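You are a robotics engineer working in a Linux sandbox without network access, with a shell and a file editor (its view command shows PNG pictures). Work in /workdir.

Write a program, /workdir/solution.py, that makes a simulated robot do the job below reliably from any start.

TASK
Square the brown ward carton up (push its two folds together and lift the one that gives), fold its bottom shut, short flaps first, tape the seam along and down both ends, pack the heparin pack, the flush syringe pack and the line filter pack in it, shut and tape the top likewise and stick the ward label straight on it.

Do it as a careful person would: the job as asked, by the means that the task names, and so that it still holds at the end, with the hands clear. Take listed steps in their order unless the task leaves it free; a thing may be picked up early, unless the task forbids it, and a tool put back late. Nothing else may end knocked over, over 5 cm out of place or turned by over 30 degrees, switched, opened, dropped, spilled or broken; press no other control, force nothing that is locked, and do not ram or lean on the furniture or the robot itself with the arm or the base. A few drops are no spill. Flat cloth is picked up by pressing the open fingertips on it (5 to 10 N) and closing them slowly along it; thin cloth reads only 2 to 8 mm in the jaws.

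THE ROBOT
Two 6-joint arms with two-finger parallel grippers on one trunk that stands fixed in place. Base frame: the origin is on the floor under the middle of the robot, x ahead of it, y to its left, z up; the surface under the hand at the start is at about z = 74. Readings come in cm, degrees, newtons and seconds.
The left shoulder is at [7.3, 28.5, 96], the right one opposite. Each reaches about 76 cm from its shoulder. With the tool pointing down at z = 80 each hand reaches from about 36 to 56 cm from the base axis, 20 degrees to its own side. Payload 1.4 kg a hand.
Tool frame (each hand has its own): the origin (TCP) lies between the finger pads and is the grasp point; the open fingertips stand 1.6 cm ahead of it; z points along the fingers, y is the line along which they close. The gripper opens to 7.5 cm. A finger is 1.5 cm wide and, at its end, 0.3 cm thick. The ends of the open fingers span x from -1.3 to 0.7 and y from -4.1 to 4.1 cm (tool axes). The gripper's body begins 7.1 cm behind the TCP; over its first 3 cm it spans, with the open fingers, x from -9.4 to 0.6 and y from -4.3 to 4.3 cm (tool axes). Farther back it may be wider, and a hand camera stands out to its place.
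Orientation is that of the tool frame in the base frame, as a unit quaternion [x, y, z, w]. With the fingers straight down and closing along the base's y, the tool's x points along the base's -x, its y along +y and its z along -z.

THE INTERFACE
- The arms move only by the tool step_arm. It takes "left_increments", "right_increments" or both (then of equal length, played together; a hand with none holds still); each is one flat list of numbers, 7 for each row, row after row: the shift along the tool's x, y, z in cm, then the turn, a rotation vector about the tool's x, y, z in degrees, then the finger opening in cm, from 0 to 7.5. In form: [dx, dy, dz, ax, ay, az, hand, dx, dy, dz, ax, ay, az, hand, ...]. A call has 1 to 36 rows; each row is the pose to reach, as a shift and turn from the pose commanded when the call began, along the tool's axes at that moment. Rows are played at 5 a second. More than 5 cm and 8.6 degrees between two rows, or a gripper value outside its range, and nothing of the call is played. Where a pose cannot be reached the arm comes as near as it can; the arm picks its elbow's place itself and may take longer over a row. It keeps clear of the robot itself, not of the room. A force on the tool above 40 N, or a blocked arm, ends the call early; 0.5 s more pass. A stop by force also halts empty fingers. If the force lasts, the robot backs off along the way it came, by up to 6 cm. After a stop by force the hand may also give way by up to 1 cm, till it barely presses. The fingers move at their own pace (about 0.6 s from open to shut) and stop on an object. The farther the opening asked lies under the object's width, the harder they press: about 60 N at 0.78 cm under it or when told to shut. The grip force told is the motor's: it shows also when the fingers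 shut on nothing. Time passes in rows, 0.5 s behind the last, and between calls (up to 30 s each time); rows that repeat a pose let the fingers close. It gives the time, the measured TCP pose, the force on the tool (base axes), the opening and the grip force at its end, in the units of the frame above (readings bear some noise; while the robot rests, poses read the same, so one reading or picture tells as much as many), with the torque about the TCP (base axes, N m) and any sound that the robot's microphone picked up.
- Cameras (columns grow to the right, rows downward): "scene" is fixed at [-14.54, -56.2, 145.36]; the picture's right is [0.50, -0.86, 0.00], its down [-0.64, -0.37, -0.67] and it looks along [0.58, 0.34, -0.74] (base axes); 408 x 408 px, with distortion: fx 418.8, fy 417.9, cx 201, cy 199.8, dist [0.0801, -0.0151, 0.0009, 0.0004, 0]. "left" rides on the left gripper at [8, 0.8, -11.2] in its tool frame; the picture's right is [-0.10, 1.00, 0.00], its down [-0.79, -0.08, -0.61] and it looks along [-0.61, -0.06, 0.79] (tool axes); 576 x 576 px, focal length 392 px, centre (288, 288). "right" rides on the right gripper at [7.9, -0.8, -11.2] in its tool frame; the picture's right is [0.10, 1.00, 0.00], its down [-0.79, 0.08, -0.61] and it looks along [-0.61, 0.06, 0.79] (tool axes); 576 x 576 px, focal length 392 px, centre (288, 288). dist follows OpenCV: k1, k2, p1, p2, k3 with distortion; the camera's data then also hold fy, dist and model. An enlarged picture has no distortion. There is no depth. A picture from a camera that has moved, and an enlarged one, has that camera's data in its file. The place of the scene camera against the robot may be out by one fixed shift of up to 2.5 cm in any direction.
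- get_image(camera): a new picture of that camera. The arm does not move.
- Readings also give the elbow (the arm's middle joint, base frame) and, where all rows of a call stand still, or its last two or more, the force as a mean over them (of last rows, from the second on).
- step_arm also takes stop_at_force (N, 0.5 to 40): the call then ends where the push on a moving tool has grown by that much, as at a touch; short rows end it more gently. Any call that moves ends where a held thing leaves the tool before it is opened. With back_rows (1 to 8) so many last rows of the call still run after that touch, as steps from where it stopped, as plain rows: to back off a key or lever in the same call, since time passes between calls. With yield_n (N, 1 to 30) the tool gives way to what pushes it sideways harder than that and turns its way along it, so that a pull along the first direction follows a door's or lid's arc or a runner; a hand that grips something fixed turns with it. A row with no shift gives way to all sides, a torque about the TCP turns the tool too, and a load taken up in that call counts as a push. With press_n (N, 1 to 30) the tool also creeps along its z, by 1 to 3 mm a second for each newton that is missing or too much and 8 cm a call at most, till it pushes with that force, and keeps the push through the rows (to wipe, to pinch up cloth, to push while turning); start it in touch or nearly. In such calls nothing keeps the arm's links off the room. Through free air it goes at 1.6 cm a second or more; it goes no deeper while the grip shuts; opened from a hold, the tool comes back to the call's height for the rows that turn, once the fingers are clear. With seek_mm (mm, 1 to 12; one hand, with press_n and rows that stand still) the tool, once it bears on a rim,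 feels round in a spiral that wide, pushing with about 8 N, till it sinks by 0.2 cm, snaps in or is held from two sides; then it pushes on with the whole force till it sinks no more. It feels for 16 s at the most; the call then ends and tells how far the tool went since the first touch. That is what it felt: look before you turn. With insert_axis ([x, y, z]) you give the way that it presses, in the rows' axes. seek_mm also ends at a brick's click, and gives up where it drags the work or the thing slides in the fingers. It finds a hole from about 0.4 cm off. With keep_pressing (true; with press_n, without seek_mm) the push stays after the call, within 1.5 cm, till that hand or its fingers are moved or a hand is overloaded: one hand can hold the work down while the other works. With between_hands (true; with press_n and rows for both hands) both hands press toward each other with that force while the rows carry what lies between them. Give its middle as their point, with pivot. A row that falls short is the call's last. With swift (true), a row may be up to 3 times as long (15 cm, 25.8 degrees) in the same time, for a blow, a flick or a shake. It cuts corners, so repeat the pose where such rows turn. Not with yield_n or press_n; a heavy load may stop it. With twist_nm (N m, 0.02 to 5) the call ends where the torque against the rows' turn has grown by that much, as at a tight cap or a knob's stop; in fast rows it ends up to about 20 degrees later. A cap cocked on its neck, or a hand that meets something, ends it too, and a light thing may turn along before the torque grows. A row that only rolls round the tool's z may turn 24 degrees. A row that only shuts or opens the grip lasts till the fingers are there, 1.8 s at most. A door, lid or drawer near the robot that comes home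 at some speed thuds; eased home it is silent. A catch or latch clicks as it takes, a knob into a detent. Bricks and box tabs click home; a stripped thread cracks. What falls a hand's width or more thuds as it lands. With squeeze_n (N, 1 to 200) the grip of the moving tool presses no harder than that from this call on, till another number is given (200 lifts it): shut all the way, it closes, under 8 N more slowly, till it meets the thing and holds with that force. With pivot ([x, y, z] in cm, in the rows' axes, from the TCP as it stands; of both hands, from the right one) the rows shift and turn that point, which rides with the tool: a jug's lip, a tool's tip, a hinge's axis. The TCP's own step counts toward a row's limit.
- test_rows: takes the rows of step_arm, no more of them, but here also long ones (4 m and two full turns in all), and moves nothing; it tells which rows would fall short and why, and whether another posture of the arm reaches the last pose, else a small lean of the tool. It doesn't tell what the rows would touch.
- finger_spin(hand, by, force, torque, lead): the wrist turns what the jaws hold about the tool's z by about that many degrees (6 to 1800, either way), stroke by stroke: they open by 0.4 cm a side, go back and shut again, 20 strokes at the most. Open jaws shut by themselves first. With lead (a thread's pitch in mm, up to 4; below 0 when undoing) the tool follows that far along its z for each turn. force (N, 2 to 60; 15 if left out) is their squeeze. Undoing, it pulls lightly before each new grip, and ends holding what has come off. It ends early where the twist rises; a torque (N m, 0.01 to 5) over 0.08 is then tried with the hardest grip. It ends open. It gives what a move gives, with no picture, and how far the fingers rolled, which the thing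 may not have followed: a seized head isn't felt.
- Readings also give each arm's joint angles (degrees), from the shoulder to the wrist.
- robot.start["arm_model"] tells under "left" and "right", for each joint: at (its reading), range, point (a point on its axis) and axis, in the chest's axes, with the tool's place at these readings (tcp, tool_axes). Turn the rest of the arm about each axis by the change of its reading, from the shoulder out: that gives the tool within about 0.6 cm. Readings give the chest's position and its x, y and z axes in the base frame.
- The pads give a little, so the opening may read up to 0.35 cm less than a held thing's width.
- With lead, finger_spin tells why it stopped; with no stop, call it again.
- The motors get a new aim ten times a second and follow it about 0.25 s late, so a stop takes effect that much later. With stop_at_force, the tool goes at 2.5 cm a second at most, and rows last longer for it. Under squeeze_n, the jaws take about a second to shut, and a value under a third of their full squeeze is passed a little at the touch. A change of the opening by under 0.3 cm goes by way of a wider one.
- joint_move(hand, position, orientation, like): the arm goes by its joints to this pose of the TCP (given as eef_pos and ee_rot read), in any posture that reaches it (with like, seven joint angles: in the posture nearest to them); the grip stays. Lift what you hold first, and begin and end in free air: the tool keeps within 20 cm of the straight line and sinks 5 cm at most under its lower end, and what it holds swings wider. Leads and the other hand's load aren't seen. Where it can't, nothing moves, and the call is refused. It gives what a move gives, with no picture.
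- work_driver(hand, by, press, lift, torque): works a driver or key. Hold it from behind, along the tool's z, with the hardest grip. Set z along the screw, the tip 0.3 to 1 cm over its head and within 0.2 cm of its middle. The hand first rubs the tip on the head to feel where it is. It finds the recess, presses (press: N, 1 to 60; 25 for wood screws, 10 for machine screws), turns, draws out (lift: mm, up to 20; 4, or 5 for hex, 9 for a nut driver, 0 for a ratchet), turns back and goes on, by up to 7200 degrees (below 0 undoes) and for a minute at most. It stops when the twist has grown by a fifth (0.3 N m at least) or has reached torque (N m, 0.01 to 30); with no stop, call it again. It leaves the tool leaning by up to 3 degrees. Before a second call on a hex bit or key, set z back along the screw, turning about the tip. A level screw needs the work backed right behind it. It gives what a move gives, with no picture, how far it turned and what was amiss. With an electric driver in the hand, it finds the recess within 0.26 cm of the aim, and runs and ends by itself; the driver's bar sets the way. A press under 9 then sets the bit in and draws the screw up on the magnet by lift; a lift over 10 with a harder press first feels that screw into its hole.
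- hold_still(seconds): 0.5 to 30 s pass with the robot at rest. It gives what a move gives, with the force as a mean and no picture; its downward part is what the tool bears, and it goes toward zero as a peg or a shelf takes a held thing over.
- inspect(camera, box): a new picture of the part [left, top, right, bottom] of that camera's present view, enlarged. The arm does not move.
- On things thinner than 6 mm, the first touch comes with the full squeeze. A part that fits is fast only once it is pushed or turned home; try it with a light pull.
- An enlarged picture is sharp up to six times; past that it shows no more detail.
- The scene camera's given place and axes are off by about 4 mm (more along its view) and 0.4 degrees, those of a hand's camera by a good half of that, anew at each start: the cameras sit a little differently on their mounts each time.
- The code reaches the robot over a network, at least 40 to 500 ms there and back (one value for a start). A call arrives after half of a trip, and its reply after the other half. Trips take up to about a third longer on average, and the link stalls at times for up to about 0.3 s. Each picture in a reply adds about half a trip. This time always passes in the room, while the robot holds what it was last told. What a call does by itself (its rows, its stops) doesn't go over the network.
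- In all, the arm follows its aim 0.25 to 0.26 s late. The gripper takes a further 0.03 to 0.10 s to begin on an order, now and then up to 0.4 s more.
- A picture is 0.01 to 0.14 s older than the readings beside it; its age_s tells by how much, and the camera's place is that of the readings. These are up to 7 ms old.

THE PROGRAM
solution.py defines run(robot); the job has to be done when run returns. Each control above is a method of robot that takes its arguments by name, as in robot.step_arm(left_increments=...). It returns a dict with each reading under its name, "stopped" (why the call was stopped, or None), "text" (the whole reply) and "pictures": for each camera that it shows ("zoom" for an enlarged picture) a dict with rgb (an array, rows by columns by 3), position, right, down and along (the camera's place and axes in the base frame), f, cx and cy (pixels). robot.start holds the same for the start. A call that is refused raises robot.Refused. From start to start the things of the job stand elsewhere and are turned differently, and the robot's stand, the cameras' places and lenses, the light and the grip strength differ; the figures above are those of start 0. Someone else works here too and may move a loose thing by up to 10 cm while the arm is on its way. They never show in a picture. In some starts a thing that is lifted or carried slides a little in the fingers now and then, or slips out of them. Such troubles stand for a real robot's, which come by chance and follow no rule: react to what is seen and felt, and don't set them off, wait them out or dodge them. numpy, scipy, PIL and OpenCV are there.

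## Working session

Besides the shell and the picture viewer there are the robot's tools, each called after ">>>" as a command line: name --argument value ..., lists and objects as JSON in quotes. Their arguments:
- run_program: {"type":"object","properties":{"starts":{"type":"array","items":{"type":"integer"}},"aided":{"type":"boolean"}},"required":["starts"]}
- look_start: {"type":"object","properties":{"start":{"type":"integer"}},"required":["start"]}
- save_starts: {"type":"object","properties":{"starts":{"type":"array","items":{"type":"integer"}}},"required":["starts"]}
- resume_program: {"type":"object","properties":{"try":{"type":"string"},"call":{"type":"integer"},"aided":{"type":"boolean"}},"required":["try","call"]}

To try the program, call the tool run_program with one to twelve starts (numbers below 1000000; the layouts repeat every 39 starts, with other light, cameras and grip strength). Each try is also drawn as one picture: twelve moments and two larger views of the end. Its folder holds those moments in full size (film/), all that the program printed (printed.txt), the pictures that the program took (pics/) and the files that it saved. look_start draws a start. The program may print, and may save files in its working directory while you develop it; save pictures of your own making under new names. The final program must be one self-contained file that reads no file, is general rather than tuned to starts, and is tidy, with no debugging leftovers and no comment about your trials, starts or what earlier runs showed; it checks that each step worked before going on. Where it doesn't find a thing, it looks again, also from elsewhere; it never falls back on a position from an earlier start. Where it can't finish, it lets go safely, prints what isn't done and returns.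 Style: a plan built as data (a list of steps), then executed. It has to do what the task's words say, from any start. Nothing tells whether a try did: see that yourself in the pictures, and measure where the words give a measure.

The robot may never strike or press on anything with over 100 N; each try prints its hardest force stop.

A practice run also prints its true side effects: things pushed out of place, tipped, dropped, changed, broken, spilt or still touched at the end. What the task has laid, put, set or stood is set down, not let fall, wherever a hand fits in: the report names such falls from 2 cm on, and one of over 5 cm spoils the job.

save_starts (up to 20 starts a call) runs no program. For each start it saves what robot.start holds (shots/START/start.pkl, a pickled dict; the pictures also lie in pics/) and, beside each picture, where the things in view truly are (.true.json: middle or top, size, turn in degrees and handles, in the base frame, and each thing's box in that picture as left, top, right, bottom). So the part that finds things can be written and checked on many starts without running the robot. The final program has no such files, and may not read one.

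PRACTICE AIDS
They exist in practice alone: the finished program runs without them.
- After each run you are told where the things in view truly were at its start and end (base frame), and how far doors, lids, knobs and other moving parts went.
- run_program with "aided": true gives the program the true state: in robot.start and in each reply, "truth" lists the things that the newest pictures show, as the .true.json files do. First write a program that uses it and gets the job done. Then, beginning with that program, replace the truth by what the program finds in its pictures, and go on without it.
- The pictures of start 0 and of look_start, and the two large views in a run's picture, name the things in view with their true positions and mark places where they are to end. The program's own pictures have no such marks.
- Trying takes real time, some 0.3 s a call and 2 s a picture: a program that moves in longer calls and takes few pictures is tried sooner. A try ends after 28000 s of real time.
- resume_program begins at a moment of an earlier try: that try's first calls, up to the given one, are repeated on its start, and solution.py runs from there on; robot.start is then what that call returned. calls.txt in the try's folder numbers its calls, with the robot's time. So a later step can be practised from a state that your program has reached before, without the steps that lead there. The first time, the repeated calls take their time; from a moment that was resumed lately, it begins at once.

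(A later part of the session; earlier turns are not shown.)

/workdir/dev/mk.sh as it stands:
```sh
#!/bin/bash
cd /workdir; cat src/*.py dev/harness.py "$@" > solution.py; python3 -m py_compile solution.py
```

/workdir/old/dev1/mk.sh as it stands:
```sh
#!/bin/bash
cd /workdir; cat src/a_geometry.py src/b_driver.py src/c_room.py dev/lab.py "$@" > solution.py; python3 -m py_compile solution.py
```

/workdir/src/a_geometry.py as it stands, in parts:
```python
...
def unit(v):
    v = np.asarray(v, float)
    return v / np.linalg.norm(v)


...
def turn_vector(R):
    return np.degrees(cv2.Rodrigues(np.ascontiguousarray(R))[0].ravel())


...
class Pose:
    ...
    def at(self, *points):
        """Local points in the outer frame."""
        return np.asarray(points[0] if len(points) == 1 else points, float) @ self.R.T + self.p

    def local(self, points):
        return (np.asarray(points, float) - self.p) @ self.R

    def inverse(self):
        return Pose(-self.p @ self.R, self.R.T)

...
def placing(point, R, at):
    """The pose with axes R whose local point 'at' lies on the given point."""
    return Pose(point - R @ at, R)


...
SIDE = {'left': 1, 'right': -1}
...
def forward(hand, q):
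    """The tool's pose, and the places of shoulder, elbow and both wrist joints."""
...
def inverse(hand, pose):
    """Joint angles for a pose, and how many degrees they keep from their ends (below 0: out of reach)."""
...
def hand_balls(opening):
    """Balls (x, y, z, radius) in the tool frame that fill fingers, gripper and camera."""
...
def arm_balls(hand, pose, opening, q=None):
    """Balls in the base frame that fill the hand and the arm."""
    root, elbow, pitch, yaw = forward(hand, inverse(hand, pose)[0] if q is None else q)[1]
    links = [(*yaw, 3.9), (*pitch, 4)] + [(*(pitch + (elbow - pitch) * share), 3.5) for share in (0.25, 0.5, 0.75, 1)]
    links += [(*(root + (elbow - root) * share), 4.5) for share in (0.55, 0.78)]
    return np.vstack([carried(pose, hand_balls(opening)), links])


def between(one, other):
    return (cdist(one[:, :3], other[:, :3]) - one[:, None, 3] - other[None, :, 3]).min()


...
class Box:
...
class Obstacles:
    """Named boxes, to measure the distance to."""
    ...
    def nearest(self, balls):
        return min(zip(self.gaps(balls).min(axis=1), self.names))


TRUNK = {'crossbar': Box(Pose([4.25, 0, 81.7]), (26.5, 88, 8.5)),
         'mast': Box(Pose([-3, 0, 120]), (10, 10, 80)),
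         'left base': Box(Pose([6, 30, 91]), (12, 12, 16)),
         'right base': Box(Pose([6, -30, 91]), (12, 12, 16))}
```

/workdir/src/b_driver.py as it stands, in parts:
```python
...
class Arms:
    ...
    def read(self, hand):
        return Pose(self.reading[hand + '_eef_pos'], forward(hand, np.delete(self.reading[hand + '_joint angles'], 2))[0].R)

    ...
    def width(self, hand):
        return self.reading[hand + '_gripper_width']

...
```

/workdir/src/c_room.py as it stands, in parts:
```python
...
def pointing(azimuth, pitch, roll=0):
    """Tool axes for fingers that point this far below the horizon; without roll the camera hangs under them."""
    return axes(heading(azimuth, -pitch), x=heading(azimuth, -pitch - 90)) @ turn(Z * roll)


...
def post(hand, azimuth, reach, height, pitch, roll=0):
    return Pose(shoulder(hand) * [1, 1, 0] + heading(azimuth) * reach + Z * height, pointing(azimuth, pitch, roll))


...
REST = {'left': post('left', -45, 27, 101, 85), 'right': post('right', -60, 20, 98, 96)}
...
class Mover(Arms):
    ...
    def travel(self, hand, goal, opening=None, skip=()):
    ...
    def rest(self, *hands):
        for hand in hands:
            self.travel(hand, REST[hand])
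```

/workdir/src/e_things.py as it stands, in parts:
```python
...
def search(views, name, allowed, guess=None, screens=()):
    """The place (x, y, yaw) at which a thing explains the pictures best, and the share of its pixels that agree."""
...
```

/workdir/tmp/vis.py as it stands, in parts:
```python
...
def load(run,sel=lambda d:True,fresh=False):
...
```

>>> resume_program --try "062_start22" --call 83 --aided true

```text
start 22: the program ran to its end; ended at 207 s after 18 calls; force stops 0; side effects: none; picture: runs/063_start22/film.png
truly, at the start (base frame, cm): brown ward carton middle [51.3, -27.7, 74.2], turned -133.0 degrees; heparin pack middle [60.4, -4.8, 76.1], turned -135.0 degrees; brown ward carton inside top [47.9, -24.5, 81.8], turned -133.0 degrees; flush syringe pack middle [67.6, -9.9, 75.8], turned -116.0 degrees; line filter pack middle [73.7, -28.7, 76.0], turned 63.0 degrees; ward label middle [79.2, -13.8, 81.5], turned -128.0 degrees; brown ward carton back bottom flap middle [34.4, -32.4, 75.1], turned to 0.0 degrees (shut 90.0, open 0.0); brown ward carton back wall middle [41.1, -38.7, 75.1], turned to 178.0 degrees (shut 90.0, open 0.0); brown ward carton front bottom flap middle [44.6, -21.5, 74.2], turned to 0.0 degrees (shut 90.0, open 0.0); brown ward carton left bottom flap middle [47.3, -19.2, 74.8], turned to 0.0 degrees (shut 90.0, open 0.0); red tape gun middle [26.2, -54.9, 76.9], turned -41.0 degrees; brown ward carton back top flap middle [47.7, -44.9, 75.1], turned to 0.0 degrees (shut 90.0, open 0.0); brown ward carton left wall middle [53.7, -25.2, 74.8], turned to 2.0 degrees (shut 90.0, open 0.0); brown ward carton front top flap middle [58.0, -34.0, 74.2], turned to 0.0 degrees (shut 90.0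, open 0.0); brown ward carton left top flap middle [60.1, -31.1, 74.8], turned to 0.0 degrees (shut 90.0, open 0.0)
truly, at the end (base frame, cm): brown ward carton middle [35.9, -27.0, 86.9], turned -51.0 degrees; heparin pack middle [60.4, -4.8, 76.1], turned -135.0 degrees; brown ward carton inside top [41.8, -22.1, 91.6], turned -51.0 degrees; flush syringe pack middle [67.6, -9.9, 75.8], turned -116.0 degrees; line filter pack middle [73.7, -28.7, 76.0], turned 63.0 degrees; ward label middle [79.2, -13.8, 81.5], turned -128.0 degrees; brown ward carton left bottom flap middle [34.5, -12.8, 95.3], turned to -22.9 degrees (shut 90.0, open 0.0); brown ward carton left wall middle [35.3, -14.1, 86.9], turned to 83.7 degrees (shut 90.0, open 0.0); brown ward carton front bottom flap middle [35.9, -27.0, 96.0], turned to 0.0 degrees (shut 90.0, open 0.0); brown ward carton back bottom flap middle [48.8, -18.5, 96.0], turned to -1.5 degrees (shut 90.0, open 0.0); brown ward carton back wall middle [48.8, -18.6, 86.9], turned to 96.3 degrees (shut 90.0, open 0.0); brown ward carton left top flap middle [35.3, -14.1, 78.2], turned to 0.3 degrees (shut 90.0, open 0.0); brown ward carton right bottom flap middle [48.5, -30.1, 95.3], turned to 25.0 degrees (shut 90.0, open 0.0); brown ward carton front top flap middle [35.9, -26.9, 77.8], turned to 0.6 degrees (shut 90.0, open 0.0); brown ward carton back top flap middle [48.7, -18.7, 77.8], turned to 1.3 degrees (shut 90.0, open 0.0); brown ward carton right wall middle [49.4, -31.5, 86.9], turned to 83.7 degrees (shut 90.0, open 0.0)
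truly, parts that move: brown ward carton back bottom flap turns from 90 (shut) to 0 (open) degrees: 0 at the start, -3.1 to 0 on the way, -1.5 at the end; brown ward carton back wall turns from 90 (shut) to 0 (open) degrees: 178 at the start, 45 to 178 on the way, 96.3 at the end; brown ward carton front bottom flap turns from 90 (shut) to 0 (open) degrees: 0 at the start, 0 to 0.1 on the way, 0 at the end; brown ward carton left bottom flap turns from 90 (shut) to 0 (open) degrees: 0 at the start, -45.8 to 0.1 on the way, -22.9 at the end; brown ward carton back top flap turns from 90 (shut) to 0 (open) degrees: 0 at the start, -0.6 to 1.3 on the way, 1.3 at the end; brown ward carton left wall turns from 90 (shut) to 0 (open) degrees: 2 at the start, 2 to 135 on the way, 83.7 at the end; brown ward carton front top flap turns from 90 (shut) to 0 (open) degrees: 0 at the start, 0 to 1.5 on the way, 0.6 at the end; brown ward carton left top flap turns from 90 (shut) to 0 (open) degrees: 0 at the start, 0 to 0.3 on the way, 0.3 at the end
#88 pinched far [ 0. -2.  6.] [ 0.    0.34 -0.94] l[35.6, -14.4, 86.9] r[49.4, -32.0, 86.9] b[49.0, -19.1, 86.9] [36.0, -27.3, 86.9] -52.0 90 ftf=1 lbf=-23 lw=84 rbf=-1 rw=84
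#90 twisted 52 l[35.3, -13.9, 86.9] r[49.0, -31.6, 86.9] b[48.6, -18.7, 86.9] [35.7, -26.9, 86.9] -52.0 90 bbf=-3 btf=1 ftf=2 lbf=-23 lw=85 rbf=52 rw=85
   carton [ 41.9 -23.  128.9  -5.  -23.9   0.5  24.8  -0.9] 203 0.94 ('miss', array([-0.4, -0.2, -0.2]), 'lbf=-23 lw=84 rbf=25 rw=84')
  ! 99 ['right hand out of reach, approached as far as the arm can: row 8 (row 8: the arm would meet the other arm; short by 0.5 cm and 1.0 degrees)']
  ! gap 5.2 22 20 [[49.2, 2.8, 0.0, 94.6, 66.7, 115.1, 10.9], [44.2, 4.5, 0.0, 92.6, 78.5, 90.8, 1.6]]
  ! 101 ['right hand out of reach, approached as far as the arm can: row 3 (row 3: the arm would meet the other arm; short by 0.4 cm and 0.0 degrees)']
  ! gap 5.0 22 20 [[49.6, 3.0, 0.0, 95.2, 65.9, 116.1, 10.6], [44.2, 4.5, 0.0, 92.6, 78.5, 90.8, 1.6]]
TROUBLE 101 fold_short_flaps right hand out of reach, approached as far as the arm can: row 3 (row 3: the arm would meet the other arm; short by 0.4 cm and 0.0 degrees) ['fold_short_flaps:1575', 'work_flap:1569', 'twist:1509', 'arrive:551', 'travel:548', 'play:361']
```

```bash
cd /workdir && cat > dev/p1.py <<'EOF'
class Job(Carrier): pass
def run(robot):
    b=Job(robot); b.things={'stuff':Box(Pose([50,0,80]),(200,200,12))}; rng=np.random.default_rng(1); D=[]
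    b.rest('right')
    for k,L in enumerate([REST['left'],post('left',-55,45,97,45),post('left',-50,48,99,30,60),post('left',-60,42,100,65,-60),post('left',-45,36,102,80,30),post('left',-62,52,96,40,-30),post('left',-50,40,104,55,90)]):
        try: b.travel('left',L,(0,7.5)[k%2])
        except Trouble as e: print(k,e); continue
        ql=np.delete(b.reading['left_joint angles'],2); LB=arm_balls('left',b.read('left'),b.width('left'),ql); n=0
        for _ in range(4000):
            j=rng.choice(len(LB)); R=pointing(rng.uniform(-10,80),rng.uniform(15,100),rng.uniform(-110,110)); op=rng.choice([0,7.5])
            hb=hand_balls(op); i=rng.choice(len(hb)); d=unit(rng.normal(size=3)+[0,-1,0])
            P=[placing(LB[j,:3]+d*s,R,hb[i,:3]) for s in np.arange(26,0,-.5)]
            if inverse('right',P[25])[1]<5: continue
            G=np.array([between(arm_balls('right',p,op),LB) for p in P[::2]])
            if G[0]<10 or G.min()>-3: continue
            a=2*np.argmax(G<10); P=P[a:a+32]
            if min(inverse('right',p)[1] for p in P)<4 or Obstacles(TRUNK).nearest(np.vstack([arm_balls('right',p,op) for p in P[::6]]))[0]<2: continue
            S=b.sent['right']
            try: r=robot.test_rows(right_increments=[round(float(v),3) for p in P for v in (*S.local(p.p),*turn_vector(S.R.T@p.R),op)])
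            except robot.Refused as e: print(e); continue
            D.append(dict(ql=ql,wl=b.width('left'),qr=[inverse('right',p)[0] for p in P],op=op,text=r['text'])); n+=1
            if n>=55: break
        print(k,n); pickle.dump(D,open('probe.pkl','wb'))
    for d in D[:3]: print(d['text'][:600])
EOF
dev/mk.sh dev/p1.py
```

```text
(no output)
```

>>> run_program --starts '[0]' --aided true

```text
start 0: the program ran to its end; ended at 129 s after 393 calls; force stops 0; side effects: none; picture: runs/064_start0/film.png
truly, at the start (base frame, cm): brown ward carton middle [37.5, -28.8, 74.2], turned -164.0 degrees; heparin pack middle [34.0, 0.5, 76.1], turned -114.0 degrees; brown ward carton inside top [36.2, -24.3, 81.8], turned -164.0 degrees; flush syringe pack middle [45.1, -2.9, 75.8], turned 50.0 degrees; line filter pack middle [53.1, -7.5, 76.0], turned -124.0 degrees; ward label middle [61.2, -15.2, 81.5], turned -102.0 degrees; brown ward carton back wall middle [23.1, -32.9, 75.1], turned to 178.0 degrees (shut 90.0, open 0.0); brown ward carton left wall middle [40.9, -27.8, 74.8], turned to 2.0 degrees (shut 90.0, open 0.0); brown ward carton back top flap middle [25.6, -41.7, 75.1], turned to 0.0 degrees (shut 90.0, open 0.0); brown ward carton back bottom flap middle [20.6, -24.1, 75.1], turned to 0.0 degrees (shut 90.0, open 0.0); brown ward carton front top flap middle [40.0, -37.6, 74.2], turned to 0.0 degrees (shut 90.0, open 0.0); brown ward carton left top flap middle [43.3, -36.2, 74.8], turned to 0.0 degrees (shut 90.0, open 0.0); brown ward carton front bottom flap middle [35.0, -20.0, 74.2], turned to 0.0 degrees (shut 90.0, open 0.0); brown ward carton left bottom flap middle [38.5, -19.4, 74.8], turned to 0.0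 degrees (shut 90.0, open 0.0); brown ward carton right top flap middle [22.1, -42.3, 74.4], turned to -0.0 degrees (shut 90.0, open 0.0); brown ward carton right bottom flap middle [17.3, -25.5, 74.4], turned to -0.0 degrees (shut 90.0, open 0.0)
truly, at the end (base frame, cm): brown ward carton middle [37.5, -28.8, 74.2], turned -164.0 degrees; heparin pack middle [34.0, 0.5, 76.1], turned -114.0 degrees; brown ward carton inside top [36.2, -24.3, 81.8], turned -164.0 degrees; flush syringe pack middle [45.1, -2.9, 75.8], turned 50.0 degrees; line filter pack middle [53.1, -7.5, 76.0], turned -124.0 degrees; ward label middle [61.2, -15.2, 81.5], turned -102.0 degrees; brown ward carton right top flap middle [22.1, -42.3, 74.4], turned to -0.0 degrees (shut 90.0, open 0.0); brown ward carton back top flap middle [25.6, -41.7, 75.1], turned to 0.0 degrees (shut 90.0, open 0.0); red tape gun middle [7.1, -61.0, 76.9], turned -46.0 degrees; brown ward carton back wall middle [23.1, -32.9, 75.1], turned to 178.0 degrees (shut 90.0, open 0.0); brown ward carton right bottom flap middle [17.3, -25.5, 74.4], turned to -0.0 degrees (shut 90.0, open 0.0); brown ward carton back bottom flap middle [20.6, -24.1, 75.1], turned to 0.0 degrees (shut 90.0, open 0.0); brown ward carton left bottom flap middle [38.5, -19.4, 74.8], turned to 0.0 degrees (shut 90.0, open 0.0); brown ward carton front bottom flap middle [35.0, -20.0, 74.2], turned to 0.0 degrees (shut 90.0, open 0.0); brown ward carton front top flap middle [40.0, -37.6, 74.2], turned to 0.0 degrees (shut 90.0, open 0.0); green band vial middle [-1.4, -73.6, 77.5], turned -125.0 degrees
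truly, parts that move: brown ward carton back wall turns from 90 (shut) to 0 (open) degrees: 178 at the start, 178 to 178 on the way, 178 at the end; brown ward carton left wall turns from 90 (shut) to 0 (open) degrees: 2 at the start, 2 to 2 on the way, 2 at the end; brown ward carton back top flap turns from 90 (shut) to 0 (open) degrees: 0 at the start, 0 to 0 on the way, 0 at the end; brown ward carton back bottom flap turns from 90 (shut) to 0 (open) degrees: 0 at the start, 0 to 0 on the way, 0 at the end; brown ward carton front top flap turns from 90 (shut) to 0 (open) degrees: 0 at the start, 0 to 0 on the way, 0 at the end; brown ward carton left top flap turns from 90 (shut) to 0 (open) degrees: 0 at the start, 0 to 0 on the way, 0 at the end; brown ward carton front bottom flap turns from 90 (shut) to 0 (open) degrees: 0 at the start, 0 to 0 on the way, 0 at the end; brown ward carton left bottom flap turns from 90 (shut) to 0 (open) degrees: 0 at the start, 0 to 0 on the way, 0 at the end
0 55
1 55
2 55
3 55
4 55
5 55
6 55
right hand would fall short: row 25, 26, 27, 28, 29, 30, 31, 32 (row 25: the arm would meet the other arm; short by 0.3 cm and 0.0 degrees; no clear posture reaches the last pose from here; it does with the tool turned by [14.0, 5.0, 2.0] degrees about the base axes)
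right hand would fall short: row 23, 24, 25, 26, 27, 28, 29, 30, 31, 32 (row 23: the arm would meet the other arm; short by 0.6 cm and 0.0 degrees; no clear posture reaches the last pose from here; it does with the tool turned by [9.0, -11.0, 5.0] degrees about the base axes)
right hand would fall short: row 12, 13, 14, 15, 16, 17, 18, 19, 20, 21, 22, 23, 24, 25, 26, 27, 28, 29, 30, 31, 32 (row 12: the arm would meet the other arm; short by 0.7 cm and 0.0 degrees; no clear posture reaches the last pose from here; it does with the tool turned by [8.0, -29.0, 3.0] degrees about the base axes)
```

```bash
cd /workdir && cat > tmp/t2.py <<'EOF'
import re,pickle,numpy as np
exec(open('/workdir/src/a_geometry.py').read()); np.set_printoptions(precision=1,suppress=True,linewidth=200)
D=pickle.load(open('runs/064_start0/probe.pkl','rb')); S=[]
from collections import Counter
why=Counter()
for d in D:
    m=re.search(r'\(row (\d+): ([^;]*);',d['text']); why[m and m[2]]+=1
    if m and 'other arm' in m[2] and int(m[1])>1:
        k=int(m[1])-1; q=(d['qr'][k]+d['qr'][k-1])/2; S.append((d['ql'],d['wl'],q,d['op']))
print(why,len(S)); pickle.dump(S,open('tmp/probe.pkl','wb'))
out={}
for ql,wl,qr,op in S:
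    A=arm_balls('right',forward('right',qr)[0],op,qr); L=arm_balls('left',forward('left',ql)[0],wl,ql)
    G=cdist(A[:,:3],L[:,:3])-A[:,None,3]-L[None,:,3]; i,j=np.unravel_index(G.argmin(),G.shape)
    nm=lambda i:'fing' if i<20 else 'body%d'%((i-20)//3) if i<29 else ['motor','br','br','cam','yaw','pitch','fore','fore','fore','elbow','up','up'][i-29]
    out.setdefault(tuple(sorted((nm(i),nm(j)))),[]).append(G.min())
for k,v in sorted(out.items()): print(k,len(v),np.percentile(v,(0,50,100)))
EOF
python3 tmp/t2.py
```

```text
Counter({'the arm would meet the other arm': 258, None: 62, 'joint 4 at its end (1 is at the shoulder)': 40, "the arm would meet the robot's body": 20, 'joint 6 at its end (1 is at the shoulder)': 5}) 257
('body0', 'body0') 20 [-2.1  0.1  3.7]
('body0', 'body1') 13 [-2.4 -1.2  3.6]
('body0', 'body2') 13 [-2.2  0.8  6. ]
('body0', 'cam') 4 [-1.8  2.3  3. ]
('body0', 'fing') 62 [-2.  -0.   7.8]
('body0', 'fore') 1 [2.8 2.8 2.8]
('body0', 'motor') 1 [2.8 2.8 2.8]
('body0', 'pitch') 6 [0.9 2.  5.3]
('body0', 'yaw') 16 [-0.9  3.7  7.7]
('body1', 'body2') 1 [-1.9 -1.9 -1.9]
('body1', 'cam') 1 [-0.5 -0.5 -0.5]
('body1', 'fing') 12 [-1.9 -0.1  5.2]
('body1', 'pitch') 1 [8.6 8.6 8.6]
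('body2', 'fing') 13 [-1.7 -0.4  4.2]
('br', 'fing') 1 [-0.7 -0.7 -0.7]
('cam', 'cam') 1 [-3. -3. -3.]
('cam', 'fing') 4 [-1.8 -1.  -0.4]
('cam', 'motor') 3 [-2.2 -1.9 -1.6]
('cam', 'pitch') 4 [1.9 3.  4.8]
('cam', 'yaw') 4 [-2.   0.3  6.7]
('fing', 'fing') 27 [-1.3  0.3  6. ]
('fing', 'motor') 10 [-1.5 -0.3  0.5]
('fing', 'pitch') 7 [0.1 1.2 4.1]
('fing', 'yaw') 31 [-0.7  0.9  8.7]
('pitch', 'yaw') 1 [6.6 6.6 6.6]
```

```bash
cd /workdir && cat > tmp/t3.py <<'EOF'
import pickle,numpy as np
exec(open('/workdir/src/a_geometry.py').read()); np.set_printoptions(precision=1,suppress=True,linewidth=200)
from scipy.optimize import least_squares
S=pickle.load(open('tmp/probe.pkl','rb'))
F={h:[forward(h,s[k]) for s in S] for h,k in (('left',0),('right',2))}
R={h:np.array([f[0].R for f in F[h]]) for h in F}; P={h:np.array([f[0].p for f in F[h]]) for h in F}; J={h:np.array([f[1] for f in F[h]]) for h in F}
def balls(h,v):
    hb=v[3:].reshape(-1,4)*[1,SIDE[h],1,1]; B=np.concatenate([np.einsum('nij,kj->nki',R[h],hb[:,:3])+P[h][:,None],np.broadcast_to(hb[None,:,3:],(len(S),len(hb),1))],2)
    j=J[h]; L=[(j[:,3],v[0]),(j[:,2],v[1])]+[(j[:,2]+(j[:,1]-j[:,2])*s,v[2]) for s in (.2,.4,.6,.8,1)]
    return np.concatenate([B]+[np.c_[p,np.full(len(S),r)][:,None] for p,r in L],1)
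def gap(v,full=False):
    A,B=balls('right',v),balls('left',v); G=np.linalg.norm(A[:,:,None,:3]-B[:,None,:,:3],axis=3)-A[:,:,None,3]-B[:,None,:,3]
    G=G.reshape(len(S),-1); return (G.min(1),np.unravel_index(G.argmin(1),(A.shape[1],)*2)) if full else G.min(1)
rng=np.random.default_rng(0)
for n in (4,6,8):
  best=None
  for t in range(12):
    base=np.array([(-4.4,0,-12,6),(8,0,-11.5,2),(-.5,0,-.5,2),(-4,0,-6,3),(-4,3,-9,3),(-4,-3,-9,3),(-4.4,0,-16,5),(-2,0,-3,2)])[:n]
    v0=np.r_[5,5,4,(base+rng.normal(size=base.shape)*1.2).ravel()]
    r=least_squares(lambda v:np.r_[gap(v),.03*(v-v0)],v0,loss='soft_l1',f_scale=.5,max_nfev=60)
    if best is None or r.cost<best.cost: best=r
  g,ij=gap(best.x,True); print(n,best.cost,np.percentile(g,(0,2,10,50,90,98,100)),best.x[:3],'\n',best.x[3:].reshape(-1,4),np.bincount(np.r_[ij]))
EOF
timeout 550 python3 tmp/t3.py
```

```text
4 83.56467341077217 [-6.2 -3.1 -1.6 -0.   1.5  3.   5. ] [6.3 7.7 1.3] 
 [[ -9.6   1.5  -9.7   0.9]
 [ 15.    1.3 -13.2  -2.1]
 [  1.9  -6.   -1.3   1.8]
 [ -5.5  -6.   -4.5   1.2]] [ 77  12  53  92 196  84]
6 68.65397422616975 [-5.4 -3.1 -1.3 -0.   1.3  2.3  5.1] [ 4.7  6.5 -1.8] 
 [[ -7.5   3.1 -16.3   4. ]
 [ 28.1  -4.4  -8.9   6. ]
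 [  2.5  -7.7  -0.    2.6]
 [ -7.3  -5.2  -6.2   1.5]
 [ -9.1   1.5  -8.    1.1]
 [-10.3  -5.8 -16.6   0.6]] [ 69  21  71 101  59  51  78  62   0   0   1   1]
8 64.01025451091489 [-4.1 -2.3 -1.2  0.   1.3  2.6  4.5] [3.4 4.6 1.1] 
 [[ -4.7  -2.2 -13.6   0.4]
 [  0.2  -5.1 -10.9   1.5]
 [  5.   -3.1   0.5   2.5]
 [ -8.5  -5.8  -5.3   1.6]
 [ -2.   -1.8  -4.2   0.4]
 [-12.3   2.9 -10.3   2.3]
 [  5.7  16.3 -25.2   9.7]
 [ -4.3  -7.9   2.7   0.4]] [ 10  35  74 117  18 123  13  31  58  35]
```

```bash
cd /workdir && cat >> tmp/t2.py <<'EOF'
rows=[]
for ql,wl,qr,op in S:
    PR,PL=forward('right',qr),forward('left',ql)
    A=arm_balls('right',PR[0],op,qr); L=arm_balls('left',PL[0],wl,ql)
    G=cdist(A[:,:3],L[:,:3])-A[:,None,3]-L[None,:,3]; i,j=np.unravel_index(G.argmin(),G.shape)
    rows.append((G.min(),i,j,round(ql[0]),op,round(wl,1),PR[0].local(L[j,:3]),PL[0].local(A[i,:3]),qr))
for r in sorted(rows,key=lambda r:-r[0])[:45]: print(round(r[0],1),*r[1:])
EOF
python3 tmp/t2.py | tail -45
```

```text
8.7 8 33 54 0.0 7.5 [-5.6 11.5  5.2] [ -9.7 -12.  -17.9] [ 30.8 -25.   98.9  38.9  75.1 -43. ]
8.6 25 34 54 0.0 7.5 [-5.8 14.9 -1.3] [ -9.3 -13.4 -24. ] [ 33.6  -5.2  70.9  57.9  83.4 -22. ]
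7.8 0 22 55 0.0 7.5 [1.8 9.1 4.4] [-16.8   4.7 -11.8] [ 34.9 -17.1  97.1  37.2  77.8 -54.8]
7.7 22 33 54 0.0 7.5 [-13.3  14.8  -7.5] [-12.  -10.8 -17. ] [ 30.6  -4.5  83.9  54.1 100.8 -46.1]
6.7 32 33 45 0.0 0.0 [ 8.1 12.  -7.2] [ -8.7 -12.1 -15.7] [40.8  8.1 70.7 70.1 98.3 57.4]
6.6 34 33 45 0.0 0.0 [ -4.8  13.2 -24.9] [-18.7  -0.2 -19. ] [ 42.8  35.5  58.3  25.4 100.1 -16.6]
6.5 33 20 45 0.0 0.0 [-13.9   7.2 -18.1] [-11.4  -9.7   0.6] [ 51.5  11.8 131.9 -20.7 133.4  19.8]
6.1 33 20 45 7.5 0.0 [ -4.7  11.3 -19.1] [-10.  -11.8  -1.6] [ 55.    7.9 123.6  23.6 122.9  89.5]
6.0 28 20 45 7.5 0.0 [  0.1  10.7 -13.2] [-11.  -10.4  -4.4] [46.  10.1 93.4 81.8 90.2 73. ]
6.0 8 19 54 7.5 7.5 [-5.1 11.1  1.4] [ -6.3 -12.2  -7.5] [ 34.8  -9.3  86.1  72.9 110.1 -18.7]
6.0 33 20 49 7.5 0.0 [-15.6  -0.9 -19.2] [-15.3 -11.1  -5.8] [ 44.2  -2.8 120.1  64.2  88.  -20. ]
5.8 2 33 59 7.5 7.5 [ 1.4 14.1  0.9] [-14.   -1.2 -13.8] [ 28.2 -14.3  91.3  47.4  82.  -31.6]
5.3 2 21 45 7.5 0.0 [ 0.2 11.1  2. ] [-15.2  -0.5  -9.5] [ 36.7 -10.9 107.1  14.7  74.8 -14.1]
5.3 34 20 45 0.0 0.0 [-13.1   5.2 -23.6] [-12.2 -11.7  -4.1] [ 51.4  18.4 120.9   8.9 115.3  26.5]
5.2 2 22 58 7.5 0.0 [ 1.4 11.   1.5] [-7.7 10.  -9.4] [ 53.2 -12.4  78.6  64.3 112.9 -15.9]
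5.2 4 25 58 0.0 0.0 [-4.6  5.3  3.8] [-5.5  9.8 -7.9] [ 47.5 -14.6  88.   59.5  89.4 -47. ]
5.1 12 20 55 7.5 7.5 [-1.7 12.1 -2.1] [-15.4  -3.2 -10.4] [ 38.  -26.  111.7  28.5 106.9 -40.3]
5.0 22 33 58 0.0 0.0 [-16.1   8.5 -11.9] [ -4.5  10.1 -13.7] [ 52.4  -0.7  77.6  62.1 131.3 -58.8]
4.9 2 17 54 0.0 7.5 [ 5.9  1.4 -0.8] [-14.7  -4.7  -6.5] [22.   8.2 75.2 58.5 66.7 14.9]
4.8 32 34 59 0.0 7.5 [18.4 -4.8 -9.6] [-13.5  -6.  -21.6] [ 21.3 -13.8  93.1  57.  102.8  88. ]
4.7 20 17 58 0.0 0.0 [-13.6  -4.1 -12.3] [-11.2  -0.4   0.5] [ 53.8 -20.9 136.3  39.6  97.7 -41.4]
4.5 33 22 45 7.5 0.0 [-10.4   7.9 -16.9] [-17.8   3.6  -8. ] [ 42.8  43.6  53.1  76.8  92.6 -44.5]
4.5 33 22 45 0.0 0.0 [ -0.6   9.2 -16.4] [-17.8   2.   -7.6] [42.7 35.7 67.8 62.1 88.5 24.5]
4.3 19 5 56 7.5 0.0 [ -5.7 -10.5  -6.3] [-2.8 -5.6  2. ] [ 35.7  -8.3 150.9  -1.9  83.1 -79.5]
4.2 6 25 56 0.0 0.0 [ 3.2  5.9 -1.5] [-5.9  8.9 -7.6] [ 46.2   4.2  80.5  55.2 109.2 -10.4]
4.2 26 19 55 0.0 7.5 [-0.3 -9.5 -6.7] [ -3.5 -11.2  -8.5] [ 64.5  -6.8 113.2  71.6  92.6 -42.4]
4.2 22 11 49 7.5 0.0 [-14.1   3.7  -8. ] [-8.6 -4.4  0.4] [ 49.2  -9.5 138.5   4.4 122.1  -8.7]
4.1 8 34 54 7.5 7.5 [-5.8 11.2  2.8] [ -9.   -7.4 -24.6] [ 37.3  -1.8  59.2  61.   72.5 -50.3]
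4.1 0 20 59 0.0 7.5 [2.4 0.1 6.7] [ -8.6  -7.3 -12.4] [ 36.7 -30.8 102.2  65.9  79.3 -75.4]
4.1 28 21 45 0.0 0.0 [ 1.1  8.7 -4.7] [-14.9  -0.5 -10.6] [39.3 11.1 88.2 25.4 67.6 -2.3]
4.0 28 22 58 0.0 0.0 [ 5.2  4.2 -5.2] [-11.2   8.2 -11.9] [ 56.3 -29.5 117.5  24.7 130.8  38.3]
3.9 8 17 54 0.0 7.5 [-5.7  4.6 -0.4] [-11.7  -8.3  -4.6] [ 26.4   3.2  82.5  68.3  78.6 -46.8]
3.8 0 22 55 7.5 7.5 [4.2 3.7 4.7] [-13.1   3.4 -10.8] [ 35.7  -1.1  73.3  72.3 101.2  42.2]
3.7 33 21 49 0.0 0.0 [-10.2   7.1 -15.9] [-17.1   0.1  -8.1] [ 33.4  15.9  91.1  71.3  91.5 -22.3]
3.7 22 20 45 7.5 0.0 [-11.5   8.5 -10.2] [-13.4  -6.4  -6.5] [45.1 10.2 88.4 79.  92.2  1. ]
3.7 33 22 58 7.5 0.0 [-12.6   3.4 -19.1] [-14.8   5.9  -3.4] [ 46.9  -5.3 119.5  69.1  86.1 -11.3]
3.6 25 20 49 0.0 0.0 [-2.7  9.2 -6.8] [-14.6  -4.1  -8.6] [36.3 -2.  95.7 72.3 89.6 44.5]
3.6 11 20 45 7.5 0.0 [-8.5 -0.4 -0.7] [-13.5  -3.5  -9.4] [ 50.  -10.9 108.2  39.4  81.4 -40.3]
3.4 0 17 55 0.0 7.5 [-1.1  4.2  2.4] [-11.9  -7.2  -5.1] [ 62.5 -20.1 106.5  63.5 142.5  25.7]
3.4 33 20 49 7.5 0.0 [  0.7   6.8 -13.8] [-16.   -6.3  -9.6] [ 39.8   1.1 106.7  62.1  92.2  83.6]
3.4 0 22 56 0.0 0.0 [0.7 5.2 2.3] [-11.8   5.4  -6.3] [ 53.8 -12.5  92.   65.  126.3  22.7]
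3.2 17 33 55 0.0 7.5 [-14.4  -1.2  -0.7] [ -9.   -6.2 -16.7] [ 62.3 -25.4 114.4  44.6 133.5 -70.6]
3.2 26 21 59 0.0 7.5 [ 0.3 -9.  -8.6] [-14.1  -1.   -9.9] [ 26.1 -12.4 115.3  19.3 106.5 105.7]
3.1 32 34 54 0.0 7.5 [ 15.3  -5.6 -15.6] [-12.3  -3.8 -20.8] [26.7 10.1 67.9 67.9 95.2 96.8]
3.1 22 21 49 0.0 0.0 [-8.3  8.9 -7.1] [-13.5   1.3 -11.2] [ 37.8  -3.1  96.7  51.3 109.9 -14.9]
```

```bash
cd /workdir && cat > tmp/t4.py <<'EOF'
import re,pickle,numpy as np
exec(open('/workdir/src/a_geometry.py').read()); np.set_printoptions(precision=1,suppress=True,linewidth=200)
D=pickle.load(open('runs/064_start0/probe.pkl','rb')); out=[]
for d in D:
    m=re.search(r'row ([\d, ]+) \(row (\d+): ([^;]*); short by ([\d.]+) cm and ([\d.]+)',d['text'])
    if m and 'other arm' in m[3]:
        k=int(m[2])-1; qr=d['qr'][k]; ql=d['ql']
        A=arm_balls('right',forward('right',qr)[0],d['op'],qr); L=arm_balls('left',forward('left',ql)[0],d['wl'],ql)
        G=cdist(A[:,:3],L[:,:3])-A[:,None,3]-L[None,:,3]; i,j=np.unravel_index(G.argmin(),G.shape)
        rows=[int(x) for x in m[1].split(',')]
        out.append((round(G.min(),1),k+1,len(rows),rows[-1]-rows[0]+1,len(d['qr']),float(m[4]),float(m[5]),unit(L[j,:3]-A[i,:3]),forward('right',qr)[0].p-forward('left',ql)[0].p))
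out.sort(key=lambda r:-r[0])
for r in out[:22]+out[100:108]+out[-8:]: print(*r)
EOF
python3 tmp/t4.py
```

```text
9.6 1 32 32 32 10.7 38.0 [-0.   0.7 -0.8] [ 5.6  6.7 25.4]
8.5 4 27 27 30 0.6 0.0 [-0.3  0.8 -0.5] [ 7.1 -4.9 20.1]
8.4 3 30 30 32 0.6 0.0 [-0.3  0.9 -0.4] [ 9.7 -2.6 21. ]
7.6 6 27 27 32 0.7 0.0 [-0.4  0.2 -0.9] [ 5.3 -1.2 20.5]
7.5 6 27 27 32 0.5 0.0 [-0.5  0.7 -0.5] [14.3 -9.7 14.5]
6.6 10 23 23 32 0.6 0.0 [0.4 0.9 0.1] [  9.5 -14.    9.4]
6.4 9 24 24 32 0.4 0.0 [-0.7  0.7 -0.3] [28.  -2.4  5.6]
6.3 9 24 24 32 0.3 0.0 [0.2 0.7 0.7] [ 14.7 -14.3 -10. ]
5.9 8 25 25 32 0.8 0.0 [0.4 0.7 0.6] [  6.9 -12.6 -12.2]
5.8 11 22 22 32 0.3 0.0 [0.3 0.8 0.4] [ -2.6 -17.2  -2.9]
5.8 8 25 25 32 0.5 0.0 [-0.1  0.8 -0.6] [  5.8 -13.3  11.9]
5.7 8 25 25 32 0.5 0.0 [0.5 0.8 0.2] [-10.  -20.6  -9.4]
5.6 9 24 24 32 0.7 0.0 [-0.7  0.5 -0.5] [ 7.1  2.8 20.1]
5.1 12 21 21 32 0.7 0.0 [0.3 0.9 0.4] [  9.7 -12.8 -16.5]
5.1 11 22 22 32 0.7 0.0 [-0.6  0.7 -0.2] [ 12.9 -12.4  11.6]
5.0 15 18 18 32 0.6 0.0 [-0.5  0.8 -0.5] [-1.4 -7.  11.5]
5.0 12 21 21 32 0.5 0.0 [-0.5  0.5 -0.7] [-1.5 -9.1 15.4]
4.9 10 23 23 32 0.3 0.0 [-0.3  0.5 -0.8] [ 5.4 -8.2 17.8]
4.8 13 20 20 32 0.4 0.0 [-0.6  0.7 -0.3] [  5.7 -10.5  15.1]
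4.7 13 20 20 32 0.5 0.0 [-0.9 -0.  -0.3] [12.7 -1.6 10.7]
4.6 14 19 19 32 0.6 0.0 [-0.3  0.7 -0.6] [ 8.4 -0.8 18. ]
4.5 12 21 21 32 0.5 0.0 [-0.1  0.7  0.7] [ -7.2 -12.5 -10.9]
0.8 27 6 6 32 0.5 0.0 [0.8 0.6 0.1] [  5.7 -15.9   8. ]
0.8 21 12 12 32 0.6 0.0 [-1.   0.2 -0.2] [14.4 -4.9 -6.9]
0.8 20 13 13 32 0.7 0.0 [-0.3  1.   0.1] [  2.7 -11.2 -17.7]
0.7 19 14 14 32 0.6 0.0 [-0.1  1.  -0.1] [11.1 -9.7 -4.4]
0.7 23 10 10 32 0.7 0.0 [-0.3  0.9  0.4] [  5.3  -9.1 -13.1]
0.7 21 12 12 32 0.6 0.0 [ 0.7  0.6 -0.4] [ 5.2 -3.4 10.2]
0.7 21 12 12 32 0.3 0.0 [-0.6  0.8  0.2] [  4.  -10.6  -3.4]
0.7 26 7 7 32 0.6 0.0 [-0.3  0.9  0.3] [  4.  -12.4   6.8]
-2.1 30 3 3 32 0.8 0.0 [-1.   0.  -0.2] [-2.  -7.8 -5.9]
-2.2 27 6 6 32 0.8 0.0 [0.8 0.5 0.3] [ 1.8 -4.4  4.3]
-2.2 32 1 1 32 0.6 0.0 [ 0.4 -0.5 -0.8] [ 9.8 -1.7  4.5]
-2.3 28 5 5 32 0.5 0.0 [ 0.5 -0.7  0.6] [ 9.4 -8.5  1.6]
-2.3 30 3 3 32 0.5 0.0 [ 0.7  0.7 -0.1] [ 3.8 -2.5  8.5]
-2.4 28 5 5 32 0.6 0.0 [0.7 0.7 0.1] [ 1.7 -4.8  1.8]
-2.4 32 1 1 32 0.5 0.0 [ 0.1  0.6 -0.8] [ 4.1 -1.2  1.6]
-3.1 30 3 3 32 0.7 0.0 [ 0.9  0.5 -0.2] [-1.6 -2.5  0.9]
```

```bash
cd /workdir && cat > tmp/t4.py <<'EOF'
import re,pickle,numpy as np
exec(open('/workdir/src/a_geometry.py').read()); np.set_printoptions(precision=1,suppress=True,linewidth=200)
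D=pickle.load(open('runs/064_start0/probe.pkl','rb')); ok=[];bad=[]
def pts(h,q):
    P,J=forward(h,q); return np.array([J[1],J[2],J[3],P.at(-4.4,0,-12),P.at(-4.4,0,-7),P.p])
def seg(a,b,c,d):
    t=np.linspace(0,1,25)[:,None]; return cdist(a+(b-a)*t,c+(d-c)*t).min()
for d in D:
    m=re.search(r'\(row (\d+): ([^;]*);',d['text'])
    if m and 'other arm' in m[2] and int(m[1])>1:
        k=int(m[1])-1; qr=d['qr'][k]; ql=d['ql']; A=arm_balls('right',forward('right',qr)[0],d['op'],qr); L=arm_balls('left',forward('left',ql)[0],d['wl'],ql)
        a,l=pts('right',qr),pts('left',ql)
        bad.append((between(A,L),seg(a[1],a[5],l[1],l[5]),seg(a[2],a[5],l[2],l[5]),seg(a[0],a[1],l[1],l[5]),seg(a[1],a[5],l[0],l[1]),*(l[:,1].min()-a[:,1].max(),), L[:,1].min()-A[:,1].max(),*np.linalg.norm(a-l,axis=1)[1:],ql[0],qr[0]))
bad=np.array(sorted(bad,reverse=True))
for r in np.r_[bad[:16],bad[60:64],bad[130:134],bad[-4:]]: print(r)
print(np.corrcoef(bad.T)[0].round(2)*10)
for c in np.unique(bad[:,-2].round()): print(c,np.percentile(bad[bad[:,-2].round()==c,0],(0,25,50,75,100)))
EOF
python3 tmp/t4.py
```

```text
[ 8.5 14.3 13.6 29.1 16.3  4.9 -0.9 29.1 24.5 22.1 21.1 21.9 54.1 31.5]
[ 8.4 14.6 13.6 26.6 15.6  2.6 -3.6 26.6 23.5 22.4 22.4 23.3 54.1 34. ]
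[ 7.6 15.4 14.3 28.3 18.   1.2 -5.3 28.3 22.7 19.9 18.7 21.3 55.1 35.2]
[ 7.5 19.7 18.2 22.9 20.8  7.1 -1.4 22.9 19.3 18.5 18.4 22.5 54.1 31.1]
[ 6.6 16.  15.1 21.6 17.4 11.3  6.5 21.6 19.4 19.  18.9 19.3 45.1 41.2]
[ 6.4 14.8 15.4 14.8 14.9 -0.2 -7.1 14.9 15.4 18.  21.5 28.6 45.1 43.1]
[ 6.3 18.1 14.6 19.5 27.1 11.6  4.2 27.1 20.8 18.5 17.4 22.9 45.1 51.9]
[ 5.9 15.2 14.5 17.4 22.5  9.9 -0.4 22.5 19.7 18.5 17.6 18.8 45.1 55.2]
[ 5.8 16.3 16.4 16.3 16.5 14.6  5.5 16.5 16.4 16.4 16.5 17.6 45.1 46.4]
[ 5.8 17.7 17.6 23.6 21.4  9.8 -0.4 23.6 19.6 18.4 17.4 18.7 54.1 35.3]
[ 5.7 17.  17.1 17.  19.  13.2  3.  19.  18.8 18.6 18.5 24.7 48.6 44.3]
[  5.6  15.2  13.9  27.8  17.5  -2.8 -11.6  27.8  23.   20.8  20.1  21.5  58.9  28.5]
[ 5.1 16.8 15.7 26.1 19.2  9.8  2.1 26.1 21.8 19.5 18.4 21.3 45.1 37.1]
[ 5.1 15.7 13.6 16.1 24.2  9.7  1.9 24.2 21.2 20.1 19.4 23.  45.1 51.7]
[ 5.  14.8 14.5 28.  20.1  8.2 -1.3 28.  21.9 20.1 18.8 18.  58.2 53.8]
[ 5.  11.3 11.  26.9 19.4  7.  -0.4 26.9 20.6 17.4 14.8 13.5 58.2 47.6]
[ 2.3 15.4 14.4 15.4 16.  10.8  0.1 16.  14.8 13.7 12.7 17.5 48.6 32.7]
[ 2.2 13.1 13.  18.4 17.6 10.6  2.6 18.4 16.2 15.  13.7 13.3 45.1 48.7]
[ 2.1 14.3 14.  25.5 22.1  8.1 -2.6 25.8 22.1 20.  17.9 14.9 54.1 20.8]
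[ 2.1 13.8 13.6 13.8 17.4 10.2  2.6 17.4 16.6 16.3 15.9 19.3 48.6 35.3]
[ 0.1  9.4  8.6 13.4 18.4  6.7 -0.5 18.4 14.6 12.5 10.6 13.4 58.2 42.8]
[ 0.1 11.3 10.5 16.6 22.1  6.9 -0.2 22.1 15.6 12.8 10.8 14.3 56.4 34.3]
[ 0.1  5.6  4.5 13.5 22.1  1.4 -6.1 22.1 15.6 13.7 12.9 11.7 58.2 45.3]
[ 0.1 15.3 12.5 16.8 16.4  8.9 -1.7 16.8 12.6 11.6 11.7 16.6 48.6 37.7]
[-2.3 11.   8.5 16.5 17.5  5.9 -0.9 18.3 11.5  8.   6.7 12.8 45.1 64.2]
[-2.4  4.6  4.6 21.8 21.5  1.2 -8.9 24.1 18.1 14.3 10.3  4.6 58.9 17.2]
[-2.4  5.1  4.9 19.3 17.4  1.5 -3.9 19.7 13.9 10.2  6.8  5.4 48.6 40.1]
[-3.1  3.1  3.1 16.9 16.3  2.5 -7.5 17.4 13.7 11.7  9.5  3.1 54.1 49.6]
[10.   7.   7.2  3.6 -0.   3.1  3.   2.6  5.9  7.4  7.8  7.2 -2.2  0. ]
45.0 [-2.3 -0.4  1.8  3.4  6.6]
49.0 [-2.4 -0.5  0.7  2.2  5.7]
54.0 [-3.1 -0.9 -0.4  1.9  8.5]
55.0 [-2.3 -0.6  0.6  2.4  7.6]
56.0 [-2.1 -1.3 -0.9  0.2  4.1]
58.0 [-1.9 -0.7  0.   1.1  5. ]
59.0 [-2.4 -0.9 -0.4  1.4  5.6]
```

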